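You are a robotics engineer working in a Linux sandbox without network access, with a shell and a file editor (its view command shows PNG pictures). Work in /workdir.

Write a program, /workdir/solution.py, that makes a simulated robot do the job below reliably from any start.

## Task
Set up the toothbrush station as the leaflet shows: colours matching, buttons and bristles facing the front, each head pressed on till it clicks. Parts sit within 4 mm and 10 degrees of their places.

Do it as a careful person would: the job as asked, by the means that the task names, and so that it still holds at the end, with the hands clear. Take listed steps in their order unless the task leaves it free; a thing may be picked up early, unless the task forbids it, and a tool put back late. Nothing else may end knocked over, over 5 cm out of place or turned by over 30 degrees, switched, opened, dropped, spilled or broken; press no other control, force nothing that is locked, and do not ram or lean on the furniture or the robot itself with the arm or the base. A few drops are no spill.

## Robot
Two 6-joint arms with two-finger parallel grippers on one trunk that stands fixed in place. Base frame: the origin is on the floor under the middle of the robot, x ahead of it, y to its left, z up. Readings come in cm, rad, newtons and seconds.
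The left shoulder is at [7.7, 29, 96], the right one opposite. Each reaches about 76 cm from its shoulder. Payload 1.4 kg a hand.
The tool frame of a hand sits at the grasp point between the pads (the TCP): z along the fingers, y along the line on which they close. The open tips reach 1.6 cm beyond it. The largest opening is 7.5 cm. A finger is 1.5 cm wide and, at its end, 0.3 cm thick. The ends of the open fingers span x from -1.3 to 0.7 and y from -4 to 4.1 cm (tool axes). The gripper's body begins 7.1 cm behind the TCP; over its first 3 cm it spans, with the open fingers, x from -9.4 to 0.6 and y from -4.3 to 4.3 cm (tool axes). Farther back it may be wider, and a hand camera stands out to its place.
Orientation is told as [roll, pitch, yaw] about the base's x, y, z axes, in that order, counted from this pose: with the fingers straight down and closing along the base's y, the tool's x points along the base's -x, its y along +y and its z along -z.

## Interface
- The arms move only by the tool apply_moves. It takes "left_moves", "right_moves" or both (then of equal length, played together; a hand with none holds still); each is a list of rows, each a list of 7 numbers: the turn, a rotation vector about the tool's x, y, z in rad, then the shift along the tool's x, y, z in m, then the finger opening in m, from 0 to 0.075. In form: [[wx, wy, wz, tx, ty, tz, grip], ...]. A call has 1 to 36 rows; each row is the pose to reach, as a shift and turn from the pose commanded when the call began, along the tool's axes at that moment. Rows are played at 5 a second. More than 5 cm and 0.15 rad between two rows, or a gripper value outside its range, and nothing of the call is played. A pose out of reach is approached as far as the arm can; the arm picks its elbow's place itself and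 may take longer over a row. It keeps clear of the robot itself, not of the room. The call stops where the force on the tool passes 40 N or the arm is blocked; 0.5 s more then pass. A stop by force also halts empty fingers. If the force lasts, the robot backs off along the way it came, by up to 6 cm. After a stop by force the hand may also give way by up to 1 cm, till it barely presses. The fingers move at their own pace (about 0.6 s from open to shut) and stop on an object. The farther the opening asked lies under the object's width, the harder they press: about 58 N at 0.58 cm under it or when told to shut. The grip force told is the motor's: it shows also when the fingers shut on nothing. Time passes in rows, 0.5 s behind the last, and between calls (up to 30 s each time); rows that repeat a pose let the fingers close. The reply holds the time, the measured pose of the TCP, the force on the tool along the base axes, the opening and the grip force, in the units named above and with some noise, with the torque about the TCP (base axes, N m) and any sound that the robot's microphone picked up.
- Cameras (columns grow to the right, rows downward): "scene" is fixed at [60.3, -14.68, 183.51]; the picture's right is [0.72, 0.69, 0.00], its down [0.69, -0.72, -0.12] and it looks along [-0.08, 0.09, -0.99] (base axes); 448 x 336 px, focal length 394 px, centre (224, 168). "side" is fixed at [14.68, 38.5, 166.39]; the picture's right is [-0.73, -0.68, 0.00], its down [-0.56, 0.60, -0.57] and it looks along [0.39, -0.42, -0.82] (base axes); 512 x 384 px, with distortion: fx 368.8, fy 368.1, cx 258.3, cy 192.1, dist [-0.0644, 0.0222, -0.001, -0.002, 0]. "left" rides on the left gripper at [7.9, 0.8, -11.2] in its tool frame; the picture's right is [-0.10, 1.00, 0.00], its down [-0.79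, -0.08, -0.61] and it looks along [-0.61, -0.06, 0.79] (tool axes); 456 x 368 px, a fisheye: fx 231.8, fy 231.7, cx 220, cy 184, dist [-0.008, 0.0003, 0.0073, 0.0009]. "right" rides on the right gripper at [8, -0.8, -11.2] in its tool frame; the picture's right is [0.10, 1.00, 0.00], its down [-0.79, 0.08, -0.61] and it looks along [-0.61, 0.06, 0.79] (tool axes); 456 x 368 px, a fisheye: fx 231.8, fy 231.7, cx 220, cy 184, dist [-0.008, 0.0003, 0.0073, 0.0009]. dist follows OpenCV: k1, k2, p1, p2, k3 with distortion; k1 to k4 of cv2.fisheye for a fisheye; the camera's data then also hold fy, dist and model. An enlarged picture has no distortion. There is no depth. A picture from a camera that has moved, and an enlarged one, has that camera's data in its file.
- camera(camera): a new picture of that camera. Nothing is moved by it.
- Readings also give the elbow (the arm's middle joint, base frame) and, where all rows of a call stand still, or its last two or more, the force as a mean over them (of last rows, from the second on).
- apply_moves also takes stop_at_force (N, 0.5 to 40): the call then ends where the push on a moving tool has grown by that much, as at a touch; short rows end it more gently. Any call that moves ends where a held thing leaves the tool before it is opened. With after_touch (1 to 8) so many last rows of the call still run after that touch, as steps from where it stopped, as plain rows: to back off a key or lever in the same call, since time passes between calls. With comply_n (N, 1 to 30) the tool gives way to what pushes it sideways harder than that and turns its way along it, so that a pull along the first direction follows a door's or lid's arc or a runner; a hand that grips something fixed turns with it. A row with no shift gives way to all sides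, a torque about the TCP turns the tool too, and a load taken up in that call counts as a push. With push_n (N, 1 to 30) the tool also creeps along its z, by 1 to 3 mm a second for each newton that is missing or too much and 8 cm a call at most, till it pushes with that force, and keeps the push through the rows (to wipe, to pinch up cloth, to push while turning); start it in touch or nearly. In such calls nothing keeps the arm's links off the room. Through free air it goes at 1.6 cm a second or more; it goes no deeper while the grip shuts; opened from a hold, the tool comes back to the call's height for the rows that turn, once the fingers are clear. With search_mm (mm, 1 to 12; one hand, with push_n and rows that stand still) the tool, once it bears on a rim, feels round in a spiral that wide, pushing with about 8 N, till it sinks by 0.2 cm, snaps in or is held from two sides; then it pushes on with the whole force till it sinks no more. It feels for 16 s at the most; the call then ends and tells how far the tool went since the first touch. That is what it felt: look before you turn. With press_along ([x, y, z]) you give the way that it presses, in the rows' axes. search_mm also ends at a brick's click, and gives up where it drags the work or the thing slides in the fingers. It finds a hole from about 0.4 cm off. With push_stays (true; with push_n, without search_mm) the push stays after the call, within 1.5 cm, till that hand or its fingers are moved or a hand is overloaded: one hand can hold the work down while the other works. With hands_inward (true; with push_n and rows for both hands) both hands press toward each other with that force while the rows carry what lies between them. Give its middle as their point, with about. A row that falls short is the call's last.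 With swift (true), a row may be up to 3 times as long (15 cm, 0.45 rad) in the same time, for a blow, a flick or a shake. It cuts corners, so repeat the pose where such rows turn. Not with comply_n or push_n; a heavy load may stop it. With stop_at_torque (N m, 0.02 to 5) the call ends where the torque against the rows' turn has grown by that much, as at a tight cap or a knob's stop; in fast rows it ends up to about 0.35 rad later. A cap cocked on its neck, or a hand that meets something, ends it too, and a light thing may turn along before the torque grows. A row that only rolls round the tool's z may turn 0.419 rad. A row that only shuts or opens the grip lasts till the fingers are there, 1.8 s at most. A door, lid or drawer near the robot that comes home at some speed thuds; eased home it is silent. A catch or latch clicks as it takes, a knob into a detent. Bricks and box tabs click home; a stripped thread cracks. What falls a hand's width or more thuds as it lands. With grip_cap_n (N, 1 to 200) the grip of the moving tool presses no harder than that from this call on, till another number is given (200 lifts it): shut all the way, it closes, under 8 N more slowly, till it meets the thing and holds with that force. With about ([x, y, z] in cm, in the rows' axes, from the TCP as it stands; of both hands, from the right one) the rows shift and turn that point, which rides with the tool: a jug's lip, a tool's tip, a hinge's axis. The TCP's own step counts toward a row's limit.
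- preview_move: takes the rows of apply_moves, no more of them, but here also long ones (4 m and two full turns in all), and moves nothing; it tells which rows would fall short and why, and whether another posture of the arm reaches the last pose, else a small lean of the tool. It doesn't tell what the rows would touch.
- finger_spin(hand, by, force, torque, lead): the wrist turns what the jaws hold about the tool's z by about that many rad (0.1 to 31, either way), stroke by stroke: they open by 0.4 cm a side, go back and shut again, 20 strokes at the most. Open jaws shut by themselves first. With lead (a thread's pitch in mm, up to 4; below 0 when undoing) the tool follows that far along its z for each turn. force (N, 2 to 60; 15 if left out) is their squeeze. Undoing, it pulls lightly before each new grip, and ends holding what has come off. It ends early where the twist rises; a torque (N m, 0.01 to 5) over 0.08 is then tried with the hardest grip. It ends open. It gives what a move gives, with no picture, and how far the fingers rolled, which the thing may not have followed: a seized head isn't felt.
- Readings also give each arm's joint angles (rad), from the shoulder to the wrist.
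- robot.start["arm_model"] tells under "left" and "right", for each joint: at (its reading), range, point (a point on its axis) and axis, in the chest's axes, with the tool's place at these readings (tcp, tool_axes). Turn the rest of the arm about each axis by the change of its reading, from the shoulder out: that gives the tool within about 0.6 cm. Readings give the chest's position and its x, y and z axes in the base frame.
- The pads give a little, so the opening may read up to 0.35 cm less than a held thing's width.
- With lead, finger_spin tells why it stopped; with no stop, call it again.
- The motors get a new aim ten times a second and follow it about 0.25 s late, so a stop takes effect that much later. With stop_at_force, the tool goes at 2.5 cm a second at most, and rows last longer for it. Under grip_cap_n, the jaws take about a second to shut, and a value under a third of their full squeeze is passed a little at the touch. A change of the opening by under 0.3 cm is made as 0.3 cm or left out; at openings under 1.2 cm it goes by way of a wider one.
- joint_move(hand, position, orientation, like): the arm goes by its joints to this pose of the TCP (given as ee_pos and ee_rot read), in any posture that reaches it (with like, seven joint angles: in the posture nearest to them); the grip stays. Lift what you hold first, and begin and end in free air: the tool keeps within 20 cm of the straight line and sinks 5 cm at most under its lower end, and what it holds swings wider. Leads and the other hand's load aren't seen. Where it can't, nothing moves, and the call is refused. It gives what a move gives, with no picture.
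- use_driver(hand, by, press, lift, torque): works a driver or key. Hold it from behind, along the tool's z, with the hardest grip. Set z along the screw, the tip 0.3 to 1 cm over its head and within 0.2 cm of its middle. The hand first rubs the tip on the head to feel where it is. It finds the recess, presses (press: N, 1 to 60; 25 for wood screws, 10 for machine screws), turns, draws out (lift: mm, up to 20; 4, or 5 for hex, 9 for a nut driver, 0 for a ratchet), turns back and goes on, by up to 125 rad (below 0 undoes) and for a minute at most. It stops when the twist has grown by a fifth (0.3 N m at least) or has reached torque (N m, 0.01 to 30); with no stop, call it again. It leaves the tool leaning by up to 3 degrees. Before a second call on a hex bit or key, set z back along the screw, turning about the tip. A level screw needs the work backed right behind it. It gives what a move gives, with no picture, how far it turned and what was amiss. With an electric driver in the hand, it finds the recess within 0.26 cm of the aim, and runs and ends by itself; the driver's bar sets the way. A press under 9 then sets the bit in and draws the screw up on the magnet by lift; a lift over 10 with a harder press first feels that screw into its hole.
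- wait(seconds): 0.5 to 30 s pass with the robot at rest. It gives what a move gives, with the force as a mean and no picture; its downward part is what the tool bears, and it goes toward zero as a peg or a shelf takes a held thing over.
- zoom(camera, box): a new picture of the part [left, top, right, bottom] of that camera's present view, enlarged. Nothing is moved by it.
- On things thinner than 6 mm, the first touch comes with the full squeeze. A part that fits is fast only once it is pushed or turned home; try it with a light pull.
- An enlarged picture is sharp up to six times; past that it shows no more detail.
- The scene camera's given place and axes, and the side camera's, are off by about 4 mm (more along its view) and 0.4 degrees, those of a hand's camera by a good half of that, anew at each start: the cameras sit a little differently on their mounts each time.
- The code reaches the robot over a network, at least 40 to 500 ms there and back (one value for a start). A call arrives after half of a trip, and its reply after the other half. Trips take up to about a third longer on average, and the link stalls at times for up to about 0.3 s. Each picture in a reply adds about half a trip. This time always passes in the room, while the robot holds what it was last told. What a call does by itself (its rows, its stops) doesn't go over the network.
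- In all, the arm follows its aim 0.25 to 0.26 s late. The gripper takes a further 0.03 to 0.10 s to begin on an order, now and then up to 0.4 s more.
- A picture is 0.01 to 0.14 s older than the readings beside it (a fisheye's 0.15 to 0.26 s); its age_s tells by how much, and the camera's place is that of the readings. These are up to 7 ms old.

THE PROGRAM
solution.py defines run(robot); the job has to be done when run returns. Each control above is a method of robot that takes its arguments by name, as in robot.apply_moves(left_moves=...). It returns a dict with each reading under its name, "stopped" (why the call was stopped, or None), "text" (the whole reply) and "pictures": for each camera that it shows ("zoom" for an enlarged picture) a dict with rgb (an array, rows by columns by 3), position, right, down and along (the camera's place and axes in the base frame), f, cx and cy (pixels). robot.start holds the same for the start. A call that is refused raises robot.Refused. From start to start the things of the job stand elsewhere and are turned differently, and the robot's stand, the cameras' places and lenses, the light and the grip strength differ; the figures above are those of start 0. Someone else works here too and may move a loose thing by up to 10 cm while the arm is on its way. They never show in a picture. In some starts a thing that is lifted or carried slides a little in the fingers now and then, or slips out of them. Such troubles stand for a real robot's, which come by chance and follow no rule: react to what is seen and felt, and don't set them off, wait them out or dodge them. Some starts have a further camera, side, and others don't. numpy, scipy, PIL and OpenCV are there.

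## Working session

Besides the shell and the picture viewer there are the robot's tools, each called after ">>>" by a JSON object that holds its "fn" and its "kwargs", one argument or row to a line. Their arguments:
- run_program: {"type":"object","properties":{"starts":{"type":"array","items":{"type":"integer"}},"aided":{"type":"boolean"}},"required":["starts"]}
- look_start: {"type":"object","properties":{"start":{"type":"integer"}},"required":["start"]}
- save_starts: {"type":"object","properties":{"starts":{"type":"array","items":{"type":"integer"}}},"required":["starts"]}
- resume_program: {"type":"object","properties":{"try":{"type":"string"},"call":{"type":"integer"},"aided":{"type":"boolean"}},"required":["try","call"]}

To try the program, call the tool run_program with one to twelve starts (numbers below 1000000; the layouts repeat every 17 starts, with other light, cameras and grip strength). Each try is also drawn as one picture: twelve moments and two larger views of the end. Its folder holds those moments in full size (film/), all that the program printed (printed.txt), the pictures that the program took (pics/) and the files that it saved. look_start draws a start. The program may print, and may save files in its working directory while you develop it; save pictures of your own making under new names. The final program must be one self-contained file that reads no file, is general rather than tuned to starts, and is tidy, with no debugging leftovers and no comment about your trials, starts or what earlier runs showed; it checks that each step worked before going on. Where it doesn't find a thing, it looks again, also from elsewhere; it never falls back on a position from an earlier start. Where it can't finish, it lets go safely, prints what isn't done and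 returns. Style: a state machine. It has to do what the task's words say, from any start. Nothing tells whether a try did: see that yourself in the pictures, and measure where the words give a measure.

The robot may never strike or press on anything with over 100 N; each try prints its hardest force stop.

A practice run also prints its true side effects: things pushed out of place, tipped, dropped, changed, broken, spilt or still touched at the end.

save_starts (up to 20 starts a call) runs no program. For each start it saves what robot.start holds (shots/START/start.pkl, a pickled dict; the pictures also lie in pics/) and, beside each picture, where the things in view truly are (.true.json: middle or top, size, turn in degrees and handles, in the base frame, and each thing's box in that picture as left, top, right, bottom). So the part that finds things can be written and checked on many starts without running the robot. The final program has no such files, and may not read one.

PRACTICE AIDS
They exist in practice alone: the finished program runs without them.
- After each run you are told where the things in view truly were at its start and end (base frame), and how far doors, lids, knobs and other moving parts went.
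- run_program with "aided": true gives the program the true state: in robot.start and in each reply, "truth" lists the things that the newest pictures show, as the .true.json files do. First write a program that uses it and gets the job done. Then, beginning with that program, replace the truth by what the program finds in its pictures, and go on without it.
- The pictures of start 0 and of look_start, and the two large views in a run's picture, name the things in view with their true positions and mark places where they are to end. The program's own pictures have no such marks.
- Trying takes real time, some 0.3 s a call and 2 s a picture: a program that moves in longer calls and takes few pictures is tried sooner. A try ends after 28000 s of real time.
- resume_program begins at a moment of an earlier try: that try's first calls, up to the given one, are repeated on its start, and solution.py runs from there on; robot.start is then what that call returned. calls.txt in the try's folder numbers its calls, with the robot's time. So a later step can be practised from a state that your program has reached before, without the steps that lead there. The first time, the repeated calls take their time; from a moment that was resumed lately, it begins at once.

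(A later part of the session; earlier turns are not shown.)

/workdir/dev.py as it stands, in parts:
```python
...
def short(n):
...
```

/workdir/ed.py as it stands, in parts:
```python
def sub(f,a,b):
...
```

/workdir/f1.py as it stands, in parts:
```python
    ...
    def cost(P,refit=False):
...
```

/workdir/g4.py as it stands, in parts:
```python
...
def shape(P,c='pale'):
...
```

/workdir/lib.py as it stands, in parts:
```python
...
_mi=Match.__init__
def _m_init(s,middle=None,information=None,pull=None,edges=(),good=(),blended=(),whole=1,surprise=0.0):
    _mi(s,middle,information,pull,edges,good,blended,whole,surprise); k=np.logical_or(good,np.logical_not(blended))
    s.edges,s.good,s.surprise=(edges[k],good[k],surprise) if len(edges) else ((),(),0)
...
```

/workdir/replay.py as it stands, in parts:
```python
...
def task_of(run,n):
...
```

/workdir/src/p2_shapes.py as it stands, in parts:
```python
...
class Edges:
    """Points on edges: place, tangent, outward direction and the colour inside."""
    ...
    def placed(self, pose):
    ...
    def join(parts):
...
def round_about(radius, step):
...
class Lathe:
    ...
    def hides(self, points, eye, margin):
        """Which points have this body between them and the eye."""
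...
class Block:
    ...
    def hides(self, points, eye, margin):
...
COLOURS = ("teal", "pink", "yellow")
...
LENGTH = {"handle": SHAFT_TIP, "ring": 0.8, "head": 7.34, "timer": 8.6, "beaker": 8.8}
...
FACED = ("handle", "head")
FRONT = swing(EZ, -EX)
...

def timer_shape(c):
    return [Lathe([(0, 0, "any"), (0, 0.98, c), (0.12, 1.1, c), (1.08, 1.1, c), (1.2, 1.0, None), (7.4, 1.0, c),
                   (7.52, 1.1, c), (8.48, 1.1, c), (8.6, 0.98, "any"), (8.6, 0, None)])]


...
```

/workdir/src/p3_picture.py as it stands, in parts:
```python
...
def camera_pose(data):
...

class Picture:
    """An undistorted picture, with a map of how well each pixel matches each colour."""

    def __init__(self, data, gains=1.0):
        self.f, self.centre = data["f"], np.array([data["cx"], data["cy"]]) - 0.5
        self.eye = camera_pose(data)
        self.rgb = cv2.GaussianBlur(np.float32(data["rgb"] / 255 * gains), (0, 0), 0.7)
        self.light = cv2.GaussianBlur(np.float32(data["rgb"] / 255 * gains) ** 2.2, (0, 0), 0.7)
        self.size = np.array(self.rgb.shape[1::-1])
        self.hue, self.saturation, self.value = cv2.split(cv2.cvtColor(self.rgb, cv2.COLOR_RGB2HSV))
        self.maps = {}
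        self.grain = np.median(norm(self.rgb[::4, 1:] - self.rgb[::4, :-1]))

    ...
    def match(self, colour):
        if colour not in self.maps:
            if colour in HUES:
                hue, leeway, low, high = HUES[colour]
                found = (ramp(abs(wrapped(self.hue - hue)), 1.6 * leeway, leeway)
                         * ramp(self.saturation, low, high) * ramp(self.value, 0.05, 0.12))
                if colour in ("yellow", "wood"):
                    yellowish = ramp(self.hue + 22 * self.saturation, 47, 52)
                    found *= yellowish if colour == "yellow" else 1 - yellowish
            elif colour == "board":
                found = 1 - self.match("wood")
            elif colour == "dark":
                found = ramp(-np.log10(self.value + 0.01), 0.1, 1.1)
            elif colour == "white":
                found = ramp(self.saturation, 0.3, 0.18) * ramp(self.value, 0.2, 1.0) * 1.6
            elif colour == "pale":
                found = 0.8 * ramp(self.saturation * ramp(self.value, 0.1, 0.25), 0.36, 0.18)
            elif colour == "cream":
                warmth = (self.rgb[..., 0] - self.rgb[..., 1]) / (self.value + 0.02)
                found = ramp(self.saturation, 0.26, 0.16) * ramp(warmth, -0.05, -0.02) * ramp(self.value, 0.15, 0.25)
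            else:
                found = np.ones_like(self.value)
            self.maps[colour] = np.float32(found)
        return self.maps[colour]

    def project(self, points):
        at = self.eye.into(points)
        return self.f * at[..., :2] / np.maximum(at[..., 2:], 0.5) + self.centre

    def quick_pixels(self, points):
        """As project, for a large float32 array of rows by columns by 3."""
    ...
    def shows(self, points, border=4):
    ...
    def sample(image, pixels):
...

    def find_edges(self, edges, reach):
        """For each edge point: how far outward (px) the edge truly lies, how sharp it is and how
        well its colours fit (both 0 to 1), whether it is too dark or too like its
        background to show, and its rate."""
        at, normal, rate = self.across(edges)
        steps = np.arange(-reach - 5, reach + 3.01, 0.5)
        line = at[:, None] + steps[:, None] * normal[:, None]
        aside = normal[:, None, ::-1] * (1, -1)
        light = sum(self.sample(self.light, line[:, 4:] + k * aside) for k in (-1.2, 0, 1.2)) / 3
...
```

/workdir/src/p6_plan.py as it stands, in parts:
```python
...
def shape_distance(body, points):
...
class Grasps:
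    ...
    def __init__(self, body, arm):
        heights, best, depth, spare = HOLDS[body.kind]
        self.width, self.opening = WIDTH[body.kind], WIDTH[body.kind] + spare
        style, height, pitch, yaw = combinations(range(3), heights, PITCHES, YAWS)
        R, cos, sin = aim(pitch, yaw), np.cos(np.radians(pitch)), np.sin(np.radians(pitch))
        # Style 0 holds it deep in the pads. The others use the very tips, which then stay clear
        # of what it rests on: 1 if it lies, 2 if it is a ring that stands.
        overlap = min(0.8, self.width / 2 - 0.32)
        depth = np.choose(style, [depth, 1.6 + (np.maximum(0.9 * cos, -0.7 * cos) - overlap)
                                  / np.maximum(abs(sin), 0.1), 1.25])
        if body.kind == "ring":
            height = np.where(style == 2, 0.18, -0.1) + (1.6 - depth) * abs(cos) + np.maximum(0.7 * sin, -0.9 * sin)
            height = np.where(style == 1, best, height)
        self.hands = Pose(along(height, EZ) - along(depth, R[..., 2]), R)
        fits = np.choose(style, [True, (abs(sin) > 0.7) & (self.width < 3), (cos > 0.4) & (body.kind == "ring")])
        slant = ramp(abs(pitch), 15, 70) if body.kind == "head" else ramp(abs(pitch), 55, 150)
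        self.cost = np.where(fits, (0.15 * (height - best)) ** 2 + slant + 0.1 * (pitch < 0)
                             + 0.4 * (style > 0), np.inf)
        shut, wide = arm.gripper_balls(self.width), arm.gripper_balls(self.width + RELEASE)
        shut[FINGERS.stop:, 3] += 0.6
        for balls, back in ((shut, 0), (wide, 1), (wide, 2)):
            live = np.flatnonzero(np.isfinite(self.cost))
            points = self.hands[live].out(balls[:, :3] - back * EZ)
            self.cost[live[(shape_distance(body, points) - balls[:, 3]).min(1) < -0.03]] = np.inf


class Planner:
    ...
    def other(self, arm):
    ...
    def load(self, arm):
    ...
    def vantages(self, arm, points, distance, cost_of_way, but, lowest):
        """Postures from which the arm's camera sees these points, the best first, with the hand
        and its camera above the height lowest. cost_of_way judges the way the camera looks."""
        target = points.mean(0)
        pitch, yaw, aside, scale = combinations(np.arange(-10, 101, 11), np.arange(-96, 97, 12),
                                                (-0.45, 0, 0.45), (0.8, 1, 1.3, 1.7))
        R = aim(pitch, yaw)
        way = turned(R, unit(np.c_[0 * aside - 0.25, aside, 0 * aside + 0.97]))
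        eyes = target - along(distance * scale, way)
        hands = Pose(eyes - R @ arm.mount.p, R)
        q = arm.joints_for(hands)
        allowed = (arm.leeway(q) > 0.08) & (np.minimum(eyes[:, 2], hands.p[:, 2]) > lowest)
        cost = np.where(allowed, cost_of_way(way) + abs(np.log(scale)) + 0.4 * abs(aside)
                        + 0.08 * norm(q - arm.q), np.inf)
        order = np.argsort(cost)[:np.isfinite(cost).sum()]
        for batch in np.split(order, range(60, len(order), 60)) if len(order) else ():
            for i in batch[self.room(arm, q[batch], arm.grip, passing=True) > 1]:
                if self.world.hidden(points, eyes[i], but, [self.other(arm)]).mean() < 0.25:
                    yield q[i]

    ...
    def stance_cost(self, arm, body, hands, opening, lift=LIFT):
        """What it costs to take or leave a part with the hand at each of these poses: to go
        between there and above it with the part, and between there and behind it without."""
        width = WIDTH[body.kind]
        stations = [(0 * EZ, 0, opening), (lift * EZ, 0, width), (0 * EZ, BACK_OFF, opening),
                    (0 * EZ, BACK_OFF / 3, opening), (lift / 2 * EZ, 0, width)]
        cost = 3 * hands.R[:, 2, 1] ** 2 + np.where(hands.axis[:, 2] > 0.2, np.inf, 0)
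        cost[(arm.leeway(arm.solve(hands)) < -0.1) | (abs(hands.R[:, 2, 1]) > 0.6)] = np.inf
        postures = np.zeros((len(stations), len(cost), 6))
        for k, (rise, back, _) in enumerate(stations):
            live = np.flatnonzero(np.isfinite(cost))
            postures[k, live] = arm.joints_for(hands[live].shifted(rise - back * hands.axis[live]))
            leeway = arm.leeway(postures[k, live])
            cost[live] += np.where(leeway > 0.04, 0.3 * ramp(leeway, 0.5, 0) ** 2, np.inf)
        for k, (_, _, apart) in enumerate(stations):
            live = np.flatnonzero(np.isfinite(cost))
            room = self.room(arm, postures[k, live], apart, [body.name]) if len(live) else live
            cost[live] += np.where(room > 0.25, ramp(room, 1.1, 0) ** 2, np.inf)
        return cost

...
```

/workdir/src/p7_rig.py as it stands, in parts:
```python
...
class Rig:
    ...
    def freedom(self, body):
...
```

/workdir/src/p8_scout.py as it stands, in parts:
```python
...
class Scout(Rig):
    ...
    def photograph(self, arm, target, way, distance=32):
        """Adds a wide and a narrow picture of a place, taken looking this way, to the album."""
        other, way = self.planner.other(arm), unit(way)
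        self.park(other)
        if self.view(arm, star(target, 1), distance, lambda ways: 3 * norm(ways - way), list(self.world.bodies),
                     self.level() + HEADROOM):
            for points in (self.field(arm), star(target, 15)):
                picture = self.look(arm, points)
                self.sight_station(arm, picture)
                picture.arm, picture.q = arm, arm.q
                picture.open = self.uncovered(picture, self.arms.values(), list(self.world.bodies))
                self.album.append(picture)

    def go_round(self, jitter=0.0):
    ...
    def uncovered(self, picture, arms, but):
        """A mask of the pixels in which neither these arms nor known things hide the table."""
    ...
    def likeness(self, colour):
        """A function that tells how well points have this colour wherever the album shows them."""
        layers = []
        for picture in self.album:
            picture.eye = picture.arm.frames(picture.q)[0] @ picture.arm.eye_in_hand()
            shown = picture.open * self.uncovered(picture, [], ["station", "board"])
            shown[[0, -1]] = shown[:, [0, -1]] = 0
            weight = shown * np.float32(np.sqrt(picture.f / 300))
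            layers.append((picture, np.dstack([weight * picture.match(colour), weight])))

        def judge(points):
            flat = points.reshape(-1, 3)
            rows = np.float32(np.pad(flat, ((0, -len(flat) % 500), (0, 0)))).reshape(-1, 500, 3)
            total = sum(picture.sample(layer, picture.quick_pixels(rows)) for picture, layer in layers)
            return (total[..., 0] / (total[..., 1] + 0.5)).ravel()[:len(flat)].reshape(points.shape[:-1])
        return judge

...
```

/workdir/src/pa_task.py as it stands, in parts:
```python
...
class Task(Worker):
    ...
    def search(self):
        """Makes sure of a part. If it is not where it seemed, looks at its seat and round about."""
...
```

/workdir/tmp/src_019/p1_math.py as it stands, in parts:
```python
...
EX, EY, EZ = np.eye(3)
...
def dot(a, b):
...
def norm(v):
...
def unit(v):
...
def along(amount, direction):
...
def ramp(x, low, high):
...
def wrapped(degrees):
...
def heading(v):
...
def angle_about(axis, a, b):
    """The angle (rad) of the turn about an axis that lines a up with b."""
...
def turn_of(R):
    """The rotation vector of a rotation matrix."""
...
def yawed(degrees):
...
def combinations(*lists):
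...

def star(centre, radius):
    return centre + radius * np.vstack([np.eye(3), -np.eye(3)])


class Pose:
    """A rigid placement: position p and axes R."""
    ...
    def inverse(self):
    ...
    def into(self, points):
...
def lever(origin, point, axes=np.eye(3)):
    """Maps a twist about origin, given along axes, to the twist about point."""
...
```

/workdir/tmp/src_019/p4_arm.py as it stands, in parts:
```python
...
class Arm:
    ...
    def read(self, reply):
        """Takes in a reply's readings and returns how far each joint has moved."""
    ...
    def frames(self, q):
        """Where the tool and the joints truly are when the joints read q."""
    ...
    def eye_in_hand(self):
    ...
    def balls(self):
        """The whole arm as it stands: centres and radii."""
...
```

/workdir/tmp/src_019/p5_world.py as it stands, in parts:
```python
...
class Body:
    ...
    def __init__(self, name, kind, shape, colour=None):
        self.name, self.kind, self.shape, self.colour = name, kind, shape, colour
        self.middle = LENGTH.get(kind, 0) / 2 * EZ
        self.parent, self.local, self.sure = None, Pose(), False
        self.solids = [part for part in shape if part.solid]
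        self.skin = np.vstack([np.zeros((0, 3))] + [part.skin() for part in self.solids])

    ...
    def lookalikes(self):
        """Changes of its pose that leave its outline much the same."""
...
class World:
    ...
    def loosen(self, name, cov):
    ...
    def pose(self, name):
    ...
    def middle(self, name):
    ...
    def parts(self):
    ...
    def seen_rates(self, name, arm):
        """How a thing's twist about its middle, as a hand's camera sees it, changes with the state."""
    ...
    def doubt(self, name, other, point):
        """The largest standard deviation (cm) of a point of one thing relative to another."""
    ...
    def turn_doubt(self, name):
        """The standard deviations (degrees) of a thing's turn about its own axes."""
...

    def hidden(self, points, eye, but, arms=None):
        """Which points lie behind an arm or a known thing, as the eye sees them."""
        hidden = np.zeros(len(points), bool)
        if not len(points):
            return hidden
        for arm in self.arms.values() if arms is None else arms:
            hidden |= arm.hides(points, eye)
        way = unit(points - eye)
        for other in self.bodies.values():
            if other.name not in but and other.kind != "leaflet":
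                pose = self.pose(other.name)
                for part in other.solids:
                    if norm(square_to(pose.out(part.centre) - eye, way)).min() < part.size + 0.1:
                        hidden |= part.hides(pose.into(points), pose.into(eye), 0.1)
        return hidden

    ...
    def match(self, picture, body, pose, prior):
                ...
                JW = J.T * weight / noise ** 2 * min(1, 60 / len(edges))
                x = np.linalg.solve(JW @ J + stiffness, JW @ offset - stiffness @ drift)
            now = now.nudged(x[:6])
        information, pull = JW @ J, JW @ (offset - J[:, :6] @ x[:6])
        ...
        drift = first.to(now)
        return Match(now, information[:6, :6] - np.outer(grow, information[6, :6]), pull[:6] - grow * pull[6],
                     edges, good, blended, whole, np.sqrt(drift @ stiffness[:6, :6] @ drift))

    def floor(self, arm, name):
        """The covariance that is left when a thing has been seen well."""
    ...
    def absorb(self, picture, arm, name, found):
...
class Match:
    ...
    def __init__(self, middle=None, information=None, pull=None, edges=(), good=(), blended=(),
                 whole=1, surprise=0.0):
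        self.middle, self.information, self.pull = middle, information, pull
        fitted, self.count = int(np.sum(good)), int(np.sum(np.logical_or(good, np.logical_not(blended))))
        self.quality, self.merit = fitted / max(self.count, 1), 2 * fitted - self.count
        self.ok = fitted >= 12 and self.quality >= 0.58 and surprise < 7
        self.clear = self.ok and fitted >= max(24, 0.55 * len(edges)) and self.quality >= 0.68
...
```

View /workdir/tmp/m.png

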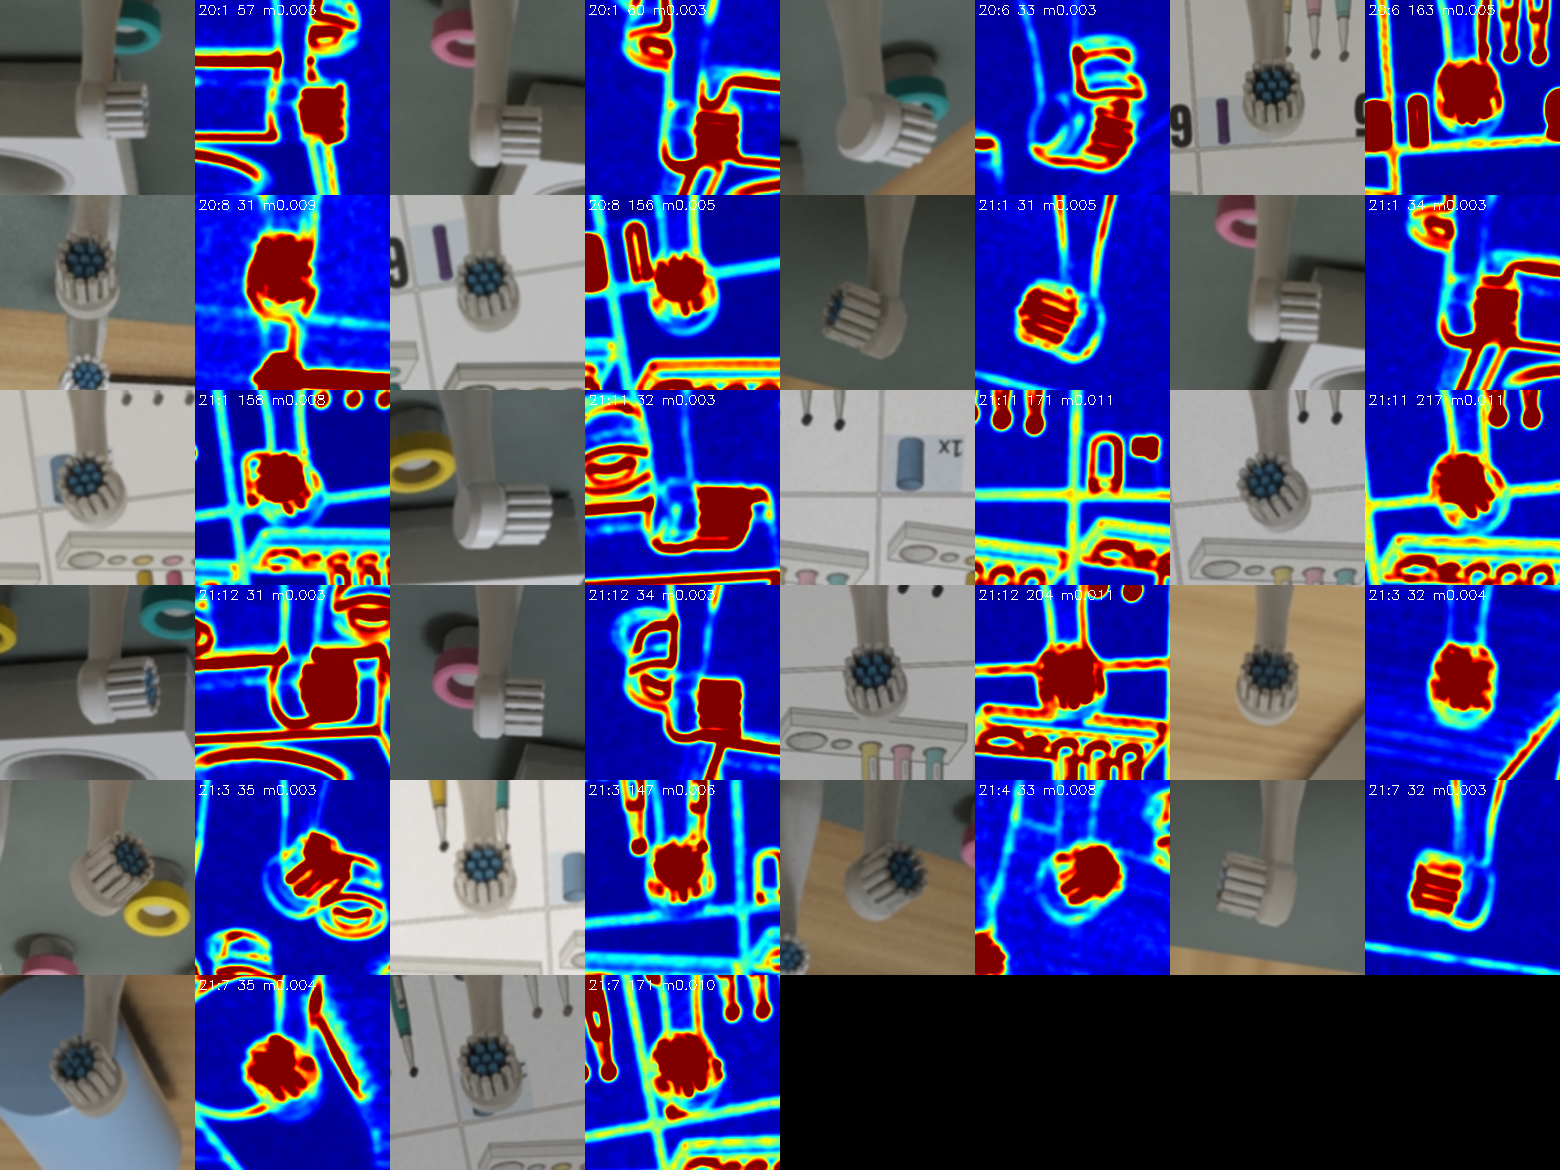

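```bash
cd /workdir && cat ed.py && cat > e.py <<'EOF'
from ed import sub
sub('p2','''def timer_shape(c):''','''def marks_of(kind, colour):
    """Points on a part's surface, with its normals, whose look tells which way the part faces."""
    if kind == "handle":
        angle, z = combinations(np.r_[-15, 0, 15, 45:316:18], np.arange(4.7, 8.2, 0.8))
        outward = -yawed(angle)[..., 0]
        return Edges(1.31 * outward + along(z, EZ), EZ, outward, np.where(angle < 30, "pale", colour))
    if kind == "head":
        around = round_about(0.6, 0.25)[0]
        sides = [Edges(r * around + z * EZ, EZ, around, look) for z, r, look in (
            (0, 0.67, "smooth"), (0.5, 0.61, "rough"), (0.7, 0.61, "rough"), (0.9, 0.61, "rough"))]
        ends = [Edges(r * around[::k] + z * EZ, EX, np.sign(z) * EZ, look)
                for z, look in ((-0.33, "smooth"), (1.14, "rough")) for r, k in ((0.15, 3), (0.35, 1))]
        return Edges.join(sides + ends).placed(Pose([0, 0, 6.68], FRONT))
    return Edges.join([])


def timer_shape(c):''')
sub('p3','''            elif colour == "cream":''','''            elif colour == "rough":
                shade = np.log(self.rgb.mean(2) + 0.05)
                ripple = cv2.GaussianBlur(abs(shade - cv2.GaussianBlur(shade, (0, 0), 1.5)), (0, 0), 2.0)
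                found = ramp(cv2.morphologyEx(ripple, cv2.MORPH_OPEN, np.ones((9, 9))), 0.018, 0.04)
            elif colour == "smooth":
                found = 1 - self.match("rough")
            elif colour == "cream":''')
sub('p5','''        self.parent, self.local, self.sure = None, Pose(), False
''','''        self.parent, self.local, self.sure = None, Pose(), False
        self.marks, self.lead = marks_of(kind, colour), 0.0
''')
sub('p5','''    def hidden(self, points, eye, but, arms=None):''','''    def marking(self, picture, body, pose):
        """How many more of a thing's marks look right than wrong with the thing at this pose."""
        eye, marks = picture.eye.p, body.marks
        weight = dot(marks.outward, unit(pose.into(eye) - marks.place))
        marks, weight = marks[weight > 0.3], weight[weight > 0.3]
        if not len(marks):
            return 0.0
        points = pose.out(marks.place)
        weight *= picture.shows(points) & ~self.hidden(points, eye, [body.name])
        for part in body.solids:
            weight *= ~part.hides(marks.place, pose.into(eye), -0.04)
        pixels = picture.project(points)[:, None]
        return sum((2 * picture.sample(picture.match(look), pixels)[:, 0] - 1) @ (weight * (marks.colour == look))
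                   for look in set(marks.colour))

    def hidden(self, points, eye, but, arms=None):''')
sub('p5','''                     edges, good, blended, whole, np.sqrt(drift @ stiffness[:6, :6] @ drift))''','''                     edges, good, blended, whole, np.sqrt(drift @ stiffness[:6, :6] @ drift),
                     self.marking(picture, body, now @ about.inverse()))''')
sub('p5','''                 whole=1, surprise=0.0):''','''                 whole=1, surprise=0.0, marking=0.0):''')
sub('p5','''2 * fitted - self.count
''','''2 * fitted - self.count + 2 * marking
''')
EOF
python3 e.py
sed -i 's/whole=1,surprise=0.0):/whole=1,surprise=0.0,marking=0.0):/; s/_mi(s,middle,information,pull,edges,good,blended,whole,surprise);/_mi(s,middle,information,pull,edges,good,blended,whole,surprise,marking); s.marking=marking;/' lib.py dev.py
cat > h2.py <<'EOF'
from seq import *
import time
out=[]
kind=sys.argv[1]
for d in sorted(glob.glob('runs/02[01]_start*')):
    run=d[5:8].lstrip('0')+':'+d.split('start')[1]
    state=''
    for l in open(d+'/log.txt'):
        if l.startswith('=='): state=l.split()[1]
        m=re.match(r'v(\d\d\d) ',l)
        if not m or state not in sys.argv[2].split(','): continue
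        t=re.search(r' (%s) d\[[^\]]*\] T\[[^\]]*\] yaw (-?\d+)/(-?\d+) tilt (\d+)/(\d+)'%(r'head-\w' if kind=='head' else r'\wH'),l)
        if not t or (int(t[5])>15 and kind=='head'): continue
        n=int(m[1]); T,arm,p=task_of(run,n); W=T.world; name=[k for k in W.bodies if short(k)==t[1]][0]; b=W.bodies[name]
        A=W.seen_rates(name,arm); prior=A@W.cov@A.T+W.floor(arm,name); pose=W.pose(name); jump=T.freedom(b)
        axes=lever(pose.p,pose.p,W.pose(b.parent).R); res=[]
        t0=time.time()
        for ch in b.lookalikes()[:8]:
            mm=W.match(p,b,pose@ch,prior+axes@jump@axes.T)
            if mm.middle is not None:
                fitted=round(mm.quality*mm.count)
                y=wrapped(heading(W.pose('station').R.T@mm.middle.R[:,0])-int(t[3])) if int(t[5])<15 else np.degrees(angle_about(mm.middle.axis,-EZ,mm.middle.R[:,0]))
                res.append((y,fitted,mm.count-fitted,mm.marking))
        out.append((run,n,state,t[1],b.parent,res)); 
pickle.dump(out,open('tmp/h2%s.pkl'%kind,'wb')); print(len(out),time.time()-t0)
EOF
cat > h3.py <<'EOF'
import pickle,numpy as np,sys
out=pickle.load(open('tmp/h2%s.pkl'%sys.argv[1],'rb'))
for st in ('SEARCH','FETCH','ALIGN','RELEASE','REVIEW'):
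  for w in (0,1,2,3):
    L=[]
    for run,n,state,name,par,res in out:
        if state!=st: continue
        a=[(round(f-m+w*k),round(y),f,m,round(k)) for y,f,m,k in res if abs(y)<20]; b=[(round(f-m+w*k),round(y),f,m,round(k)) for y,f,m,k in res if abs(y)>=40]
        if a and b: L.append(max(a)[0]-max(b)[0])
        if w==2 and st in('SEARCH','REVIEW') and (not(a and b) or L[-1]<20): print('   ',run,n,name,par,a and max(a),b and max(b))
    if L: print(st,w,len(L),np.percentile(L,[0,3,10,25,50,75]).round())
EOF
export OMP_NUM_THREADS=1 OPENBLAS_NUM_THREADS=1; (python3 h2.py head SEARCH,REVIEW,FETCH & python3 h2.py handle SEARCH,REVIEW; wait); python3 h3.py head; python3 h3.py handle
```

```text
def sub(f,a,b):
    import glob
    f=glob.glob('/workdir/src/%s*.py'%f)[0] if len(f)==2 else f
    s=open(f).read(); assert s.count(a)==1,(f,s.count(a),a); open(f,'w').write(s.replace(a,b))
121 0.5911843776702881
130 0.8662214279174805
SEARCH 0 44 [-28. -17.  -5.  15.  24.  29.]
SEARCH 1 44 [-51. -17.   0.  22.  46.  56.]
    20:1 57 head-t table (82, -9, 82, 10, 5) (96, -63, 81, 20, 17)
    20:1 60 head-y table (127, 4, 95, 1, 16) (109, -68, 95, 22, 18)
    20:6 34 head-y table (123, 3, 92, 2, 17) (108, -77, 92, 18, 17)
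    21:1 34 head-y table (123, 3, 91, 2, 17) (114, -55, 93, 16, 19)
    21:11 171 head-t teal handle (-37, -12, 46, 69, -7) (37, 180, 47, 42, 16)
    21:11 172 head-t teal handle (-75, 0, 18, 76, -9) (-53, 134, 17, 96, 13)
    21:11 173 head-t teal handle (-83, 0, 2, 68, -9) (-53, -90, 4, 90, 16)
    21:12 34 head-y table (115, 3, 87, 7, 18) (112, -56, 101, 10, 10)
SEARCH 2 44 [-74. -28.   5.  27.  60.  79.]
SEARCH 3 44 [-98. -52.   8.  34.  73. 104.]
FETCH 0 65 [-33. -17. -14.  -8.   5.  16.]
FETCH 1 65 [-14.  -7.  -1.  10.  27.  45.]
FETCH 2 65 [-14.  -8.   2.  19.  46.  62.]
FETCH 3 65 [-20. -12.   4.  21.  57.  82.]
REVIEW 0 21 [13. 15. 18. 24. 27. 32.]
REVIEW 1 21 [36. 40. 48. 56. 61. 65.]
REVIEW 2 21 [40. 52. 65. 78. 85. 99.]
REVIEW 3 21 [ 44.  64.  79.  93. 109. 118.]
SEARCH 0 52 [-78. -55. -31.   1.  38.  53.]
SEARCH 1 52 [-99. -57. -40.  -0.  54.  74.]
    20:1 28 yH table (-101, 5, 8, 98, -5) (-77, -93, 12, 51, -19)
    20:1 29 yH table (-23, 20, 28, 51, 0) (34, -117, 56, 22, 0)
    20:1 34 yH table (-118, 16, 11, 85, -22) (-95, 59, 10, 52, -26)
    20:1 35 yH table (-36, 12, 6, 42, 0) (-19, -154, 14, 33, 0)
    20:1 95 yH table (69, 6, 102, 40, 4) (140, 50, 95, 7, 26)
    20:1 96 yH table [] (209, 52, 178, 8, 20)
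    21:12 27 yH table (44, 5, 79, 74, 19) (32, 158, 67, 44, 4)
    21:12 67 yH table (-92, 4, 4, 55, -20) (-56, -58, 19, 51, -12)
    21:12 76 yH table (-10, -1, 70, 68, -6) (55, 176, 91, 37, 0)
    21:4 54 pH table [] (102, 135, 92, 1, 5)
    21:4 78 tH table (47, -19, 74, 40, 6) (166, 169, 117, 5, 27)
    21:4 79 tH table [] (147, 166, 107, 10, 25)
    21:4 80 tH table (111, 10, 149, 29, -5) (167, -162, 150, 6, 11)
    21:4 92 tH table (-109, -19, 4, 64, -25) (-97, -165, 13, 100, -5)
    21:4 101 tH table (-82, -19, 6, 79, -5) (-70, 43, 3, 72, 0)
    21:4 102 tH table (-73, 17, 2, 70, -3) (-30, 156, 0, 15, -7)
    21:4 103 tH table [] (-53, 144, 0, 33, -10)
    21:4 104 tH table [] []
    21:4 105 tH table [] []
    21:4 126 tH table (-56, 0, 17, 72, -1) (-58, 177, 18, 76, 0)
SEARCH 2 52 [-119.  -68.  -42.   10.   70.   92.]
SEARCH 3 52 [-140.  -82.  -46.   14.   88.  110.]
REVIEW 0 63 [ 6. 10. 18. 24. 35. 48.]
REVIEW 1 63 [16. 21. 32. 40. 48. 66.]
REVIEW 2 63 [28. 33. 43. 54. 61. 81.]
REVIEW 3 63 [38. 43. 54. 65. 75. 96.]
```

```bash
cd /workdir && cat > e.py <<'EOF'
from ed import sub
sub('p2','''for r, k in ((0.15, 3), (0.35, 1))]''','''for r, k in ((0.12, 5), (0.35, 2))]''')
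sub('p5','''        body, pose, picture.eye = self.bodies[name], self.pose(name), self.eye(arm)
        A = self.seen_rates(name, arm)
        prior = A @ self.cov @ A.T + self.floor(arm, name)
        found = self.match(picture, body, pose, prior)
        vague = not body.sure or (body.kind in FACED and self.turn_doubt(name)[2] > 15)
        if jump is None and vague and body.kind in LENGTH:
            return found
        if jump is not None and (found.quality < 0.85 or vague):
            axes = lever(pose.p, pose.p, self.pose(body.parent).R)
            spun = vague or (not found.ok and body.parent in ("table", "station"))
            changes = [Pose()] + (body.lookalikes() if spun else [Pose()])
            others = [self.match(picture, body, pose @ change, prior + axes @ jump @ axes.T) for change in changes]
            best = int(np.argmax([other.merit - 1e6 * (not other.ok) for other in others]))
            if others[best].ok and others[best].merit > found.merit + (1 if vague else 4 + 0.25 * found.count):
                found, body.local = others[best], body.local @ changes[best]
                self.loosen(name, jump)
        if found.ok:
            self.absorb(picture, arm, name, found)
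        return found
''','''        body, pose, picture.eye = self.bodies[name], self.pose(name), self.eye(arm)
        A = self.seen_rates(name, arm)
        prior = A @ self.cov @ A.T + self.floor(arm, name)
        found, vague = self.match(picture, body, pose, prior), self.vague(body)
        if jump is None and vague and body.kind in LENGTH:
            return found
        if jump is not None and (found.quality < 0.85 or vague):
            axes = lever(pose.p, pose.p, self.pose(body.parent).R)
            changes = [Pose(), Pose()] + (body.lookalikes() if vague else [Pose()])
            matches = [found] + [self.match(picture, body, pose @ change, prior + axes @ jump @ axes.T)
                                 for change in changes[1:]]
            best = self.choose(body, matches, 1 if vague else 4 + 0.25 * found.count)
            if best:
                found, body.local = matches[best], body.local @ changes[best]
                self.loosen(name, jump)
        if found.ok:
            self.absorb(picture, arm, name, found)
        return found

    def vague(self, body):
        """Whether a thing's place or the way that it faces is still in doubt."""
        if not body.sure or (body.kind in FACED and self.turn_doubt(body.name)[2] > 15):
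            body.lead = 0.0
        return not body.sure or (body.kind in FACED and body.lead < SAFE_LEAD)

    def choose(self, body, matches, margin):
        """The index of the match to go by: the first, unless another is better by the margin. The
        lead that a facing has over its rivals adds up from picture to picture."""
        def alike(a, b):
            return norm(turn_of(a.R.T @ b.R)) < 0.7
        pose = self.pose(body.name)
        scores = {k: match.merit + body.lead * alike(match.middle, pose) for k, match in enumerate(matches) if match.ok}
        best = max(scores, key=lambda k: scores[k] - margin * (k > 0), default=0)
        if best not in scores or (best and matches[best].merit < matches[0].merit + margin):
            return 0
        if len(matches) > 3:
            body.lead = scores[best] - max([score for k, score in scores.items()
                                            if not alike(matches[k].middle, matches[best].middle)], default=0)
        return best
''')
sub('p5','''class Body:
''','''SAFE_LEAD = 25


class Body:
''')
sub('p8','''                and doubts[:2].max() < 3 and (body.kind not in FACED or doubts[2] < 3))''','''                and doubts[:2].max() < 3 and (body.kind not in FACED or doubts[2] < 3) and not self.world.vague(body))''')
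EOF
python3 e.py; grep -n "sure" src/*.py
```

```text
src/p5_world.py:13:        self.parent, self.local, self.sure = None, Pose(), False
src/p5_world.py:28:        either_way = self.loose and not self.sure and self.kind in FACED + ("beaker",)
src/p5_world.py:153:        """An iterated Kalman step. model() gives the offset from the measurement and its rates;
src/p5_world.py:154:        the measurement's cost is offset.information.offset / 2 - pull.offset."""
src/p5_world.py:290:    def measure(self, picture, arm, name, jump=None):
src/p5_world.py:314:        if not body.sure or (body.kind in FACED and self.turn_doubt(body.name)[2] > 15):
src/p5_world.py:316:        return not body.sure or (body.kind in FACED and body.lead < SAFE_LEAD)
src/p7_rig.py:152:        """Pictures some things, or these points of them, and measures them. Returns their matches."""
src/p7_rig.py:157:        return self.measure(arm, self.look(arm, star(points[:, None], margin).reshape(-1, 3)), names, seek)
src/p7_rig.py:162:        return SLIDE + spread(0, [0, 0, 7], body.local.R) if body.sure else GUESS
src/p7_rig.py:164:    def measure(self, arm, picture, names, seek=True):
src/p7_rig.py:166:        that is missing from it is no longer sure."""
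src/p7_rig.py:171:            matches[body.name] = world.measure(picture, arm, body.name, jump)
src/p7_rig.py:173:                body.sure = False
src/p8_scout.py:34:        match = self.world.measure(picture, arm, "fingers")
src/p8_scout.py:57:        """Measures the station where it is expected, or else wherever the picture shows it."""
src/p8_scout.py:61:            if self.measure(arm, picture, ["station"])[0].ok:
src/p8_scout.py:79:        self.measure(arm, picture, ["board"])
src/p8_scout.py:91:        station.sure = world.bodies["board"].sure = True
src/p8_scout.py:207:        body.sure = False
src/p8_scout.py:257:        """Looks at a part closely, from several sides if need be. It is sure once it was seen
src/p8_scout.py:276:            body.sure = seen > missed
src/p8_scout.py:277:            if self.known(body) if body.sure else missed > seen + (not body.loose):
src/p8_scout.py:279:        body.sure = seen > missed and self.plausible(body)
src/p8_scout.py:280:        return body.sure
src/p9_skills.py:33:            body.sure = False
src/p9_skills.py:45:            body.sure = False
src/p9_skills.py:57:        body.sure = True
src/p9_skills.py:149:        body.sure = False
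src/pa_task.py:84:        return job.name in self.world.bodies and job.part.sure
src/pa_task.py:159:        """Makes sure of a part. If it is not where it seemed, looks at its seat and round about."""
src/pa_task.py:171:                job.part.sure = False
src/pa_task.py:217:        job.part.sure = job.snags % 4 > 1
src/pa_task.py:277:        """Measures the part and its base with the cameras at hand. Returns the part's matches."""
src/pa_task.py:333:        part.sure = any(match.ok for match in self.sight()) and part.sure
```

```bash
cd /workdir && python3 - <<'EOF'
import re
f='src/p3_picture.py'; s=open(f).read()
a=s.index('class Picture:'); b=s.index('    def project(self, points):'); c=s.index('    def find_edges(self, edges, reach):')
view='''class View:
    """The geometry of an undistorted picture."""

    def __init__(self, f, centre, size, eye):
        self.f, self.centre, self.size, self.eye = f, centre, size, eye

'''+s[b:c]
pic=s[a:b].replace('class Picture:','class Picture(View):').replace('''        self.f, self.centre = data["f"], np.array([data["cx"], data["cy"]]) - 0.5
        self.eye = camera_pose(data)
''','''        super().__init__(data["f"], np.array([data["cx"], data["cy"]]) - 0.5,
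                         np.array(data["rgb"].shape[1::-1]), camera_pose(data))
''').replace('''        self.size = np.array(self.rgb.shape[1::-1])
''','')
open(f,'w').write(s[:a]+view+'\n'+pic+s[c:]+'''

class Photo(View):
    """What the album keeps of a picture: the posture it was taken in, the pixels that nothing
    covered, and where it shows the colours of the table and the parts."""

    def __init__(self, picture, arm, uncovered):
        super().__init__(picture.f, picture.centre, picture.size, picture.eye)
        self.arm, self.q, self.uncovered = arm, arm.q, np.float16(uncovered)
        self.maps = {colour: np.uint8(255 * picture.match(colour))
                     for colour in COLOURS + ("cream", "purple", "blue", "wood")}
''')
from ed import sub
sub('p8','''                picture.arm, picture.q = arm, arm.q
                picture.open = self.uncovered(picture, self.arms.values(), list(self.world.bodies))
                self.album.append(picture)
''','''                uncovered = self.uncovered(picture, self.arms.values(), list(self.world.bodies))
                self.album.append(Photo(picture, arm, uncovered))
''')
sub('p8','''        for picture in self.album:
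            picture.eye = picture.arm.frames(picture.q)[0] @ picture.arm.eye_in_hand()
            shown = picture.open * self.uncovered(picture, [], ["station", "board"])
            shown[[0, -1]] = shown[:, [0, -1]] = 0
            weight = shown * np.float32(np.sqrt(picture.f / 300))
            layers.append((picture, np.dstack([weight * picture.match(colour), weight])))
''','''        for photo in self.album:
            photo.eye = photo.arm.frames(photo.q)[0] @ photo.arm.eye_in_hand()
            shown = photo.uncovered * self.uncovered(photo, [], ["station", "board"])
            shown[[0, -1]] = shown[:, [0, -1]] = 0
            weight = shown * np.float32(np.sqrt(photo.f / 300))
            layers.append((photo, np.dstack([weight * photo.maps[colour] / 255, weight])))
''')
sub('p8','''sum(picture.sample(layer, picture.quick_pixels(rows)) for picture, layer in layers)''','''sum(photo.sample(layer, photo.quick_pixels(rows)) for photo, layer in layers)''')
sub('p6','''            live = np.flatnonzero(np.isfinite(self.cost))
            points = self.hands[live].out(balls[:, :3] - back * EZ)
            self.cost[live[(shape_distance(body, points) - balls[:, 3]).min(1) < -0.03]] = np.inf
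''','''            for live in batches(np.flatnonzero(np.isfinite(self.cost)), 1000):
                points = self.hands[live].out(balls[:, :3] - back * EZ)
                self.cost[live[(shape_distance(body, points) - balls[:, 3]).min(1) < -0.03]] = np.inf
''')
sub('p6','''            live = np.flatnonzero(np.isfinite(cost))
            room = self.room(arm, postures[k, live], apart, [body.name]) if len(live) else live
            cost[live] += np.where(room > 0.25, ramp(room, 1.1, 0) ** 2, np.inf)
''','''            for live in batches(np.flatnonzero(np.isfinite(cost)), 1000):
                room = self.room(arm, postures[k, live], apart, [body.name])
                cost[live] += np.where(room > 0.25, ramp(room, 1.1, 0) ** 2, np.inf)
''')
sub('p6','''        for batch in np.split(order, range(60, len(order), 60)) if len(order) else ():''','''        for batch in batches(order, 60):''')
sub('p1','''def star(centre, radius):''','''def batches(items, size):
    return [items[k:k + size] for k in range(0, len(items), size)]


def star(centre, radius):''')
for f in('mem.py','sv.py'):
    s=open(f).read(); s=re.sub(r"p\.arm,p\.q=arm,arm\.q; p\.open=.*","T.album.append(Photo(p,arm,T.uncovered(p,T.arms.values(),list(W.bodies))))",s); open(f,'w').write(s)
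EOF
python3 mem.py
```

```text
import peak 80 MB now 81 cpu 0.8
task peak 93 MB now 87 cpu 0.9
(456, 456, 3)
album peak 174 MB now 165 cpu 11.0
map peak 246 MB now 162 cpu 12.4
beaker peak 246 MB now 162 cpu 14.1
[ 65.58 -16.79  76.97]
teal handle peak 246 MB now 162 cpu 17.4
[46.53 31.37 77.02]
pink handle peak 246 MB now 162 cpu 20.4
[47.11 25.56 76.52]
yellow handle peak 246 MB now 162 cpu 23.6
[46.64 37.36 76.64]
timer peak 246 MB now 162 cpu 24.7
[ 32.77 -11.9   75.21]
ring for the teal handle peak 246 MB now 162 cpu 25.7
[ 41.48 -14.37  76.41]
ring for the pink handle peak 246 MB now 162 cpu 26.8
[ 53.48 -14.2   76.26]
ring for the yellow handle peak 246 MB now 162 cpu 27.9
[ 47.54 -14.33  76.39]
head for the teal handle peak 246 MB now 162 cpu 30.2
[ 41.46 -20.85  78.88]
head for the pink handle peak 246 MB now 162 cpu 32.6
[ 47.32 -20.96  78.38]
head for the yellow handle peak 246 MB now 162 cpu 36.0
[ 53.62 -20.86  78.25]
plan teal handle peak 246 MB now 188 cpu 40.6
plan ring for the teal handle peak 246 MB now 188 cpu 41.7
plan head for the teal handle peak 246 MB now 188 cpu 43.7
plan timer peak 246 MB now 192 cpu 45.4
plan beaker peak 246 MB now 196 cpu 46.4
```

```bash
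cd /workdir && grep -n "#44[6-9]\|#45[0-6] " runs/021_start4/log.txt | cut -c1-420; grep -n -B12 -A6 "#173 " runs/021_start1/log.txt | cut -c1-260
```

```text
621:  #446 t994 r n21 d52.12 g7.50  [40.35  4.77 88.49] F [-1.5 -0.2  0.1] op 7.49 0.1   
622:  #447 t996 r n1 d0.00 g0.00 {'seconds': 0.7} [40.38  4.8  88.51] F [-0.9 -0.8  0.2] op 7.49 0.1   
623:v128 #448 r f212 hand 0.08 0.16 *station:1.00/1/79 board:0.95/2/42 pH:0.95/1/74 yH:0.20/0/15 
624:v129 #449 r f411 hand 0.02 0.04 *station:1.00/1/72 board:0.94/1/66 
625:  #450 t1004 r n17 d26.85 g7.50  [15.82  8.48 99.66] F [ 0.4 -2.  -0.8] op 7.49 0.1   
626:  #451 t1006 r n17 d7.41 g7.50  [  8.67  10.62 102.35] F [-0.1 -2.3 -1.4] op 7.49 0.0  {'right hand out of reach, approached as far as the arm can': "row 4 (row 4: the arm would meet the robot's body; short by 2.1 cm and 0.035 rad)"} 
628:== RECOVER #451 tH cpu215 real1323
629:  #452 t1007 l n4 d0.00 g2.00  [ 28.41  16.94 105.58] F [ 0.3 -0.7 -0.2] op 2.02 0.0   
630:  #453 t1009 r n4 d0.00 g7.50  [  8.74  10.49 102.33] F [ 0.3 -2.1 -1.6] op 7.49 0.1   
631:== SEARCH #453 tH cpu215 real1325
633:== SEARCH #453 tH cpu216 real1326
634:  #454 t1011 r n25 d57.51 g7.50  [  8.74  10.5  102.34] F [ 0.7 -1.  -1.1] op 7.49 0.2  {'right hand out of reach, approached as far as the arm can': "row 1 (row 1: the arm would meet the robot's body; short by 1.5 cm and 0.017 rad)"} 
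636:== RECOVER #454 tH cpu216 real1327
637:  #455 t1013 l n4 d0.00 g2.00  [ 28.4   16.94 105.58] F [0.8 0.7 0.3] op 2.02 0.1   
638:  #456 t1015 r n4 d0.00 g7.50  [  8.75  10.51 102.35] F [ 1.3 -0.4 -1.2] op 7.49 0.1   
639:== SEARCH #456 tH cpu216 real1328
245-v052 #165 r f615 hand 0.05 0.07 *station:1.00/1/140 board:1.00/1/55 *tH:0.95/1/61 pH:1.00/1/63 yH:0.98/1/53 tH d[-0.3 -0.  -0.1] T[ 0 -1  0] yaw 0/-1 tilt 0/0
246-   misfit [ 0.03 -0.    0.16] [ 0.1  -0.23 -0.01] doubt 0.71  True
247-== PLAN #165  cpu112 real836
248-   plan pH left h4.7 p70 y10 None
249-== FETCH #165 pH cpu113 real837
250-  #166 t325 r n18 d51.15 g7.50  [ 31.42 -34.32 105.15] F [ 1.  -0.5  1.7] op 7.5 0.2   
251-  #167 t334 l n17 d20.39 g4.60  [55.39 31.31 92.16] F [-2.4  0.9 -0.7] op 4.62 0.0   
252-  #168 t339 l n18 d13.62 g4.60  [47.48 29.46 81.11] F [-5.5 -1.1  0.1] op 4.62 0.0   
253-  #169 t340 r n1 d0.00 g0.00 {'seconds': 0.7} [ 31.33 -34.35 105.13] F [1.3 0.2 0.7] op 7.5 0.1   
254-v053 #170 l f409 hand 0.10 0.21 station:0.72/1/29 board:1.00/2/20 *pH:0.99/2/220 pH d[0. 0. 0.] T[-1  0  0] yaw -91/0 tilt 90/90
255-  #171 t345 l n4 d1.59 g4.60  [45.25 29.71 80.75] F [ 2.2 -0.7 -1.1] op 4.62 0.0   
256-  #172 t348 l n6 d3.76 g4.60 {'stop_at_force': 18} [42.8  30.06 78.45] F [-1.  -0.7 -0.2] op 4.62 0.0   
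257:  #173 t349 l n2 d1.81 g4.60  [42.33 30.11 79.1 ] F [-3.5  0.2 -0.3] op 4.62 0.0   
258-!!!! SETBACK the left arm did not get where it was sent
259:== RECOVER #173 pH cpu116 real856
260-  #174 t350 l n4 d0.00 g4.60  [42.36 30.1  79.09] F [-3.4  0.   0.4] op 4.62 0.1   
261-  #175 t352 r n4 d0.00 g7.50  [ 31.31 -34.34 105.13] F [ 0.3 -0.2 -0.2] op 7.5 0.1   
262-== PLAN #175  cpu116 real857
263-   plan pH left h5.7 p75 y20 None
264-== FETCH #175 pH cpu117 real859
265-  #176 t356 l n5 d5.28 g4.60  [46.61 28.45 81.91] F [-0.7  0.5 -2.1] op 4.62 0.0   
```

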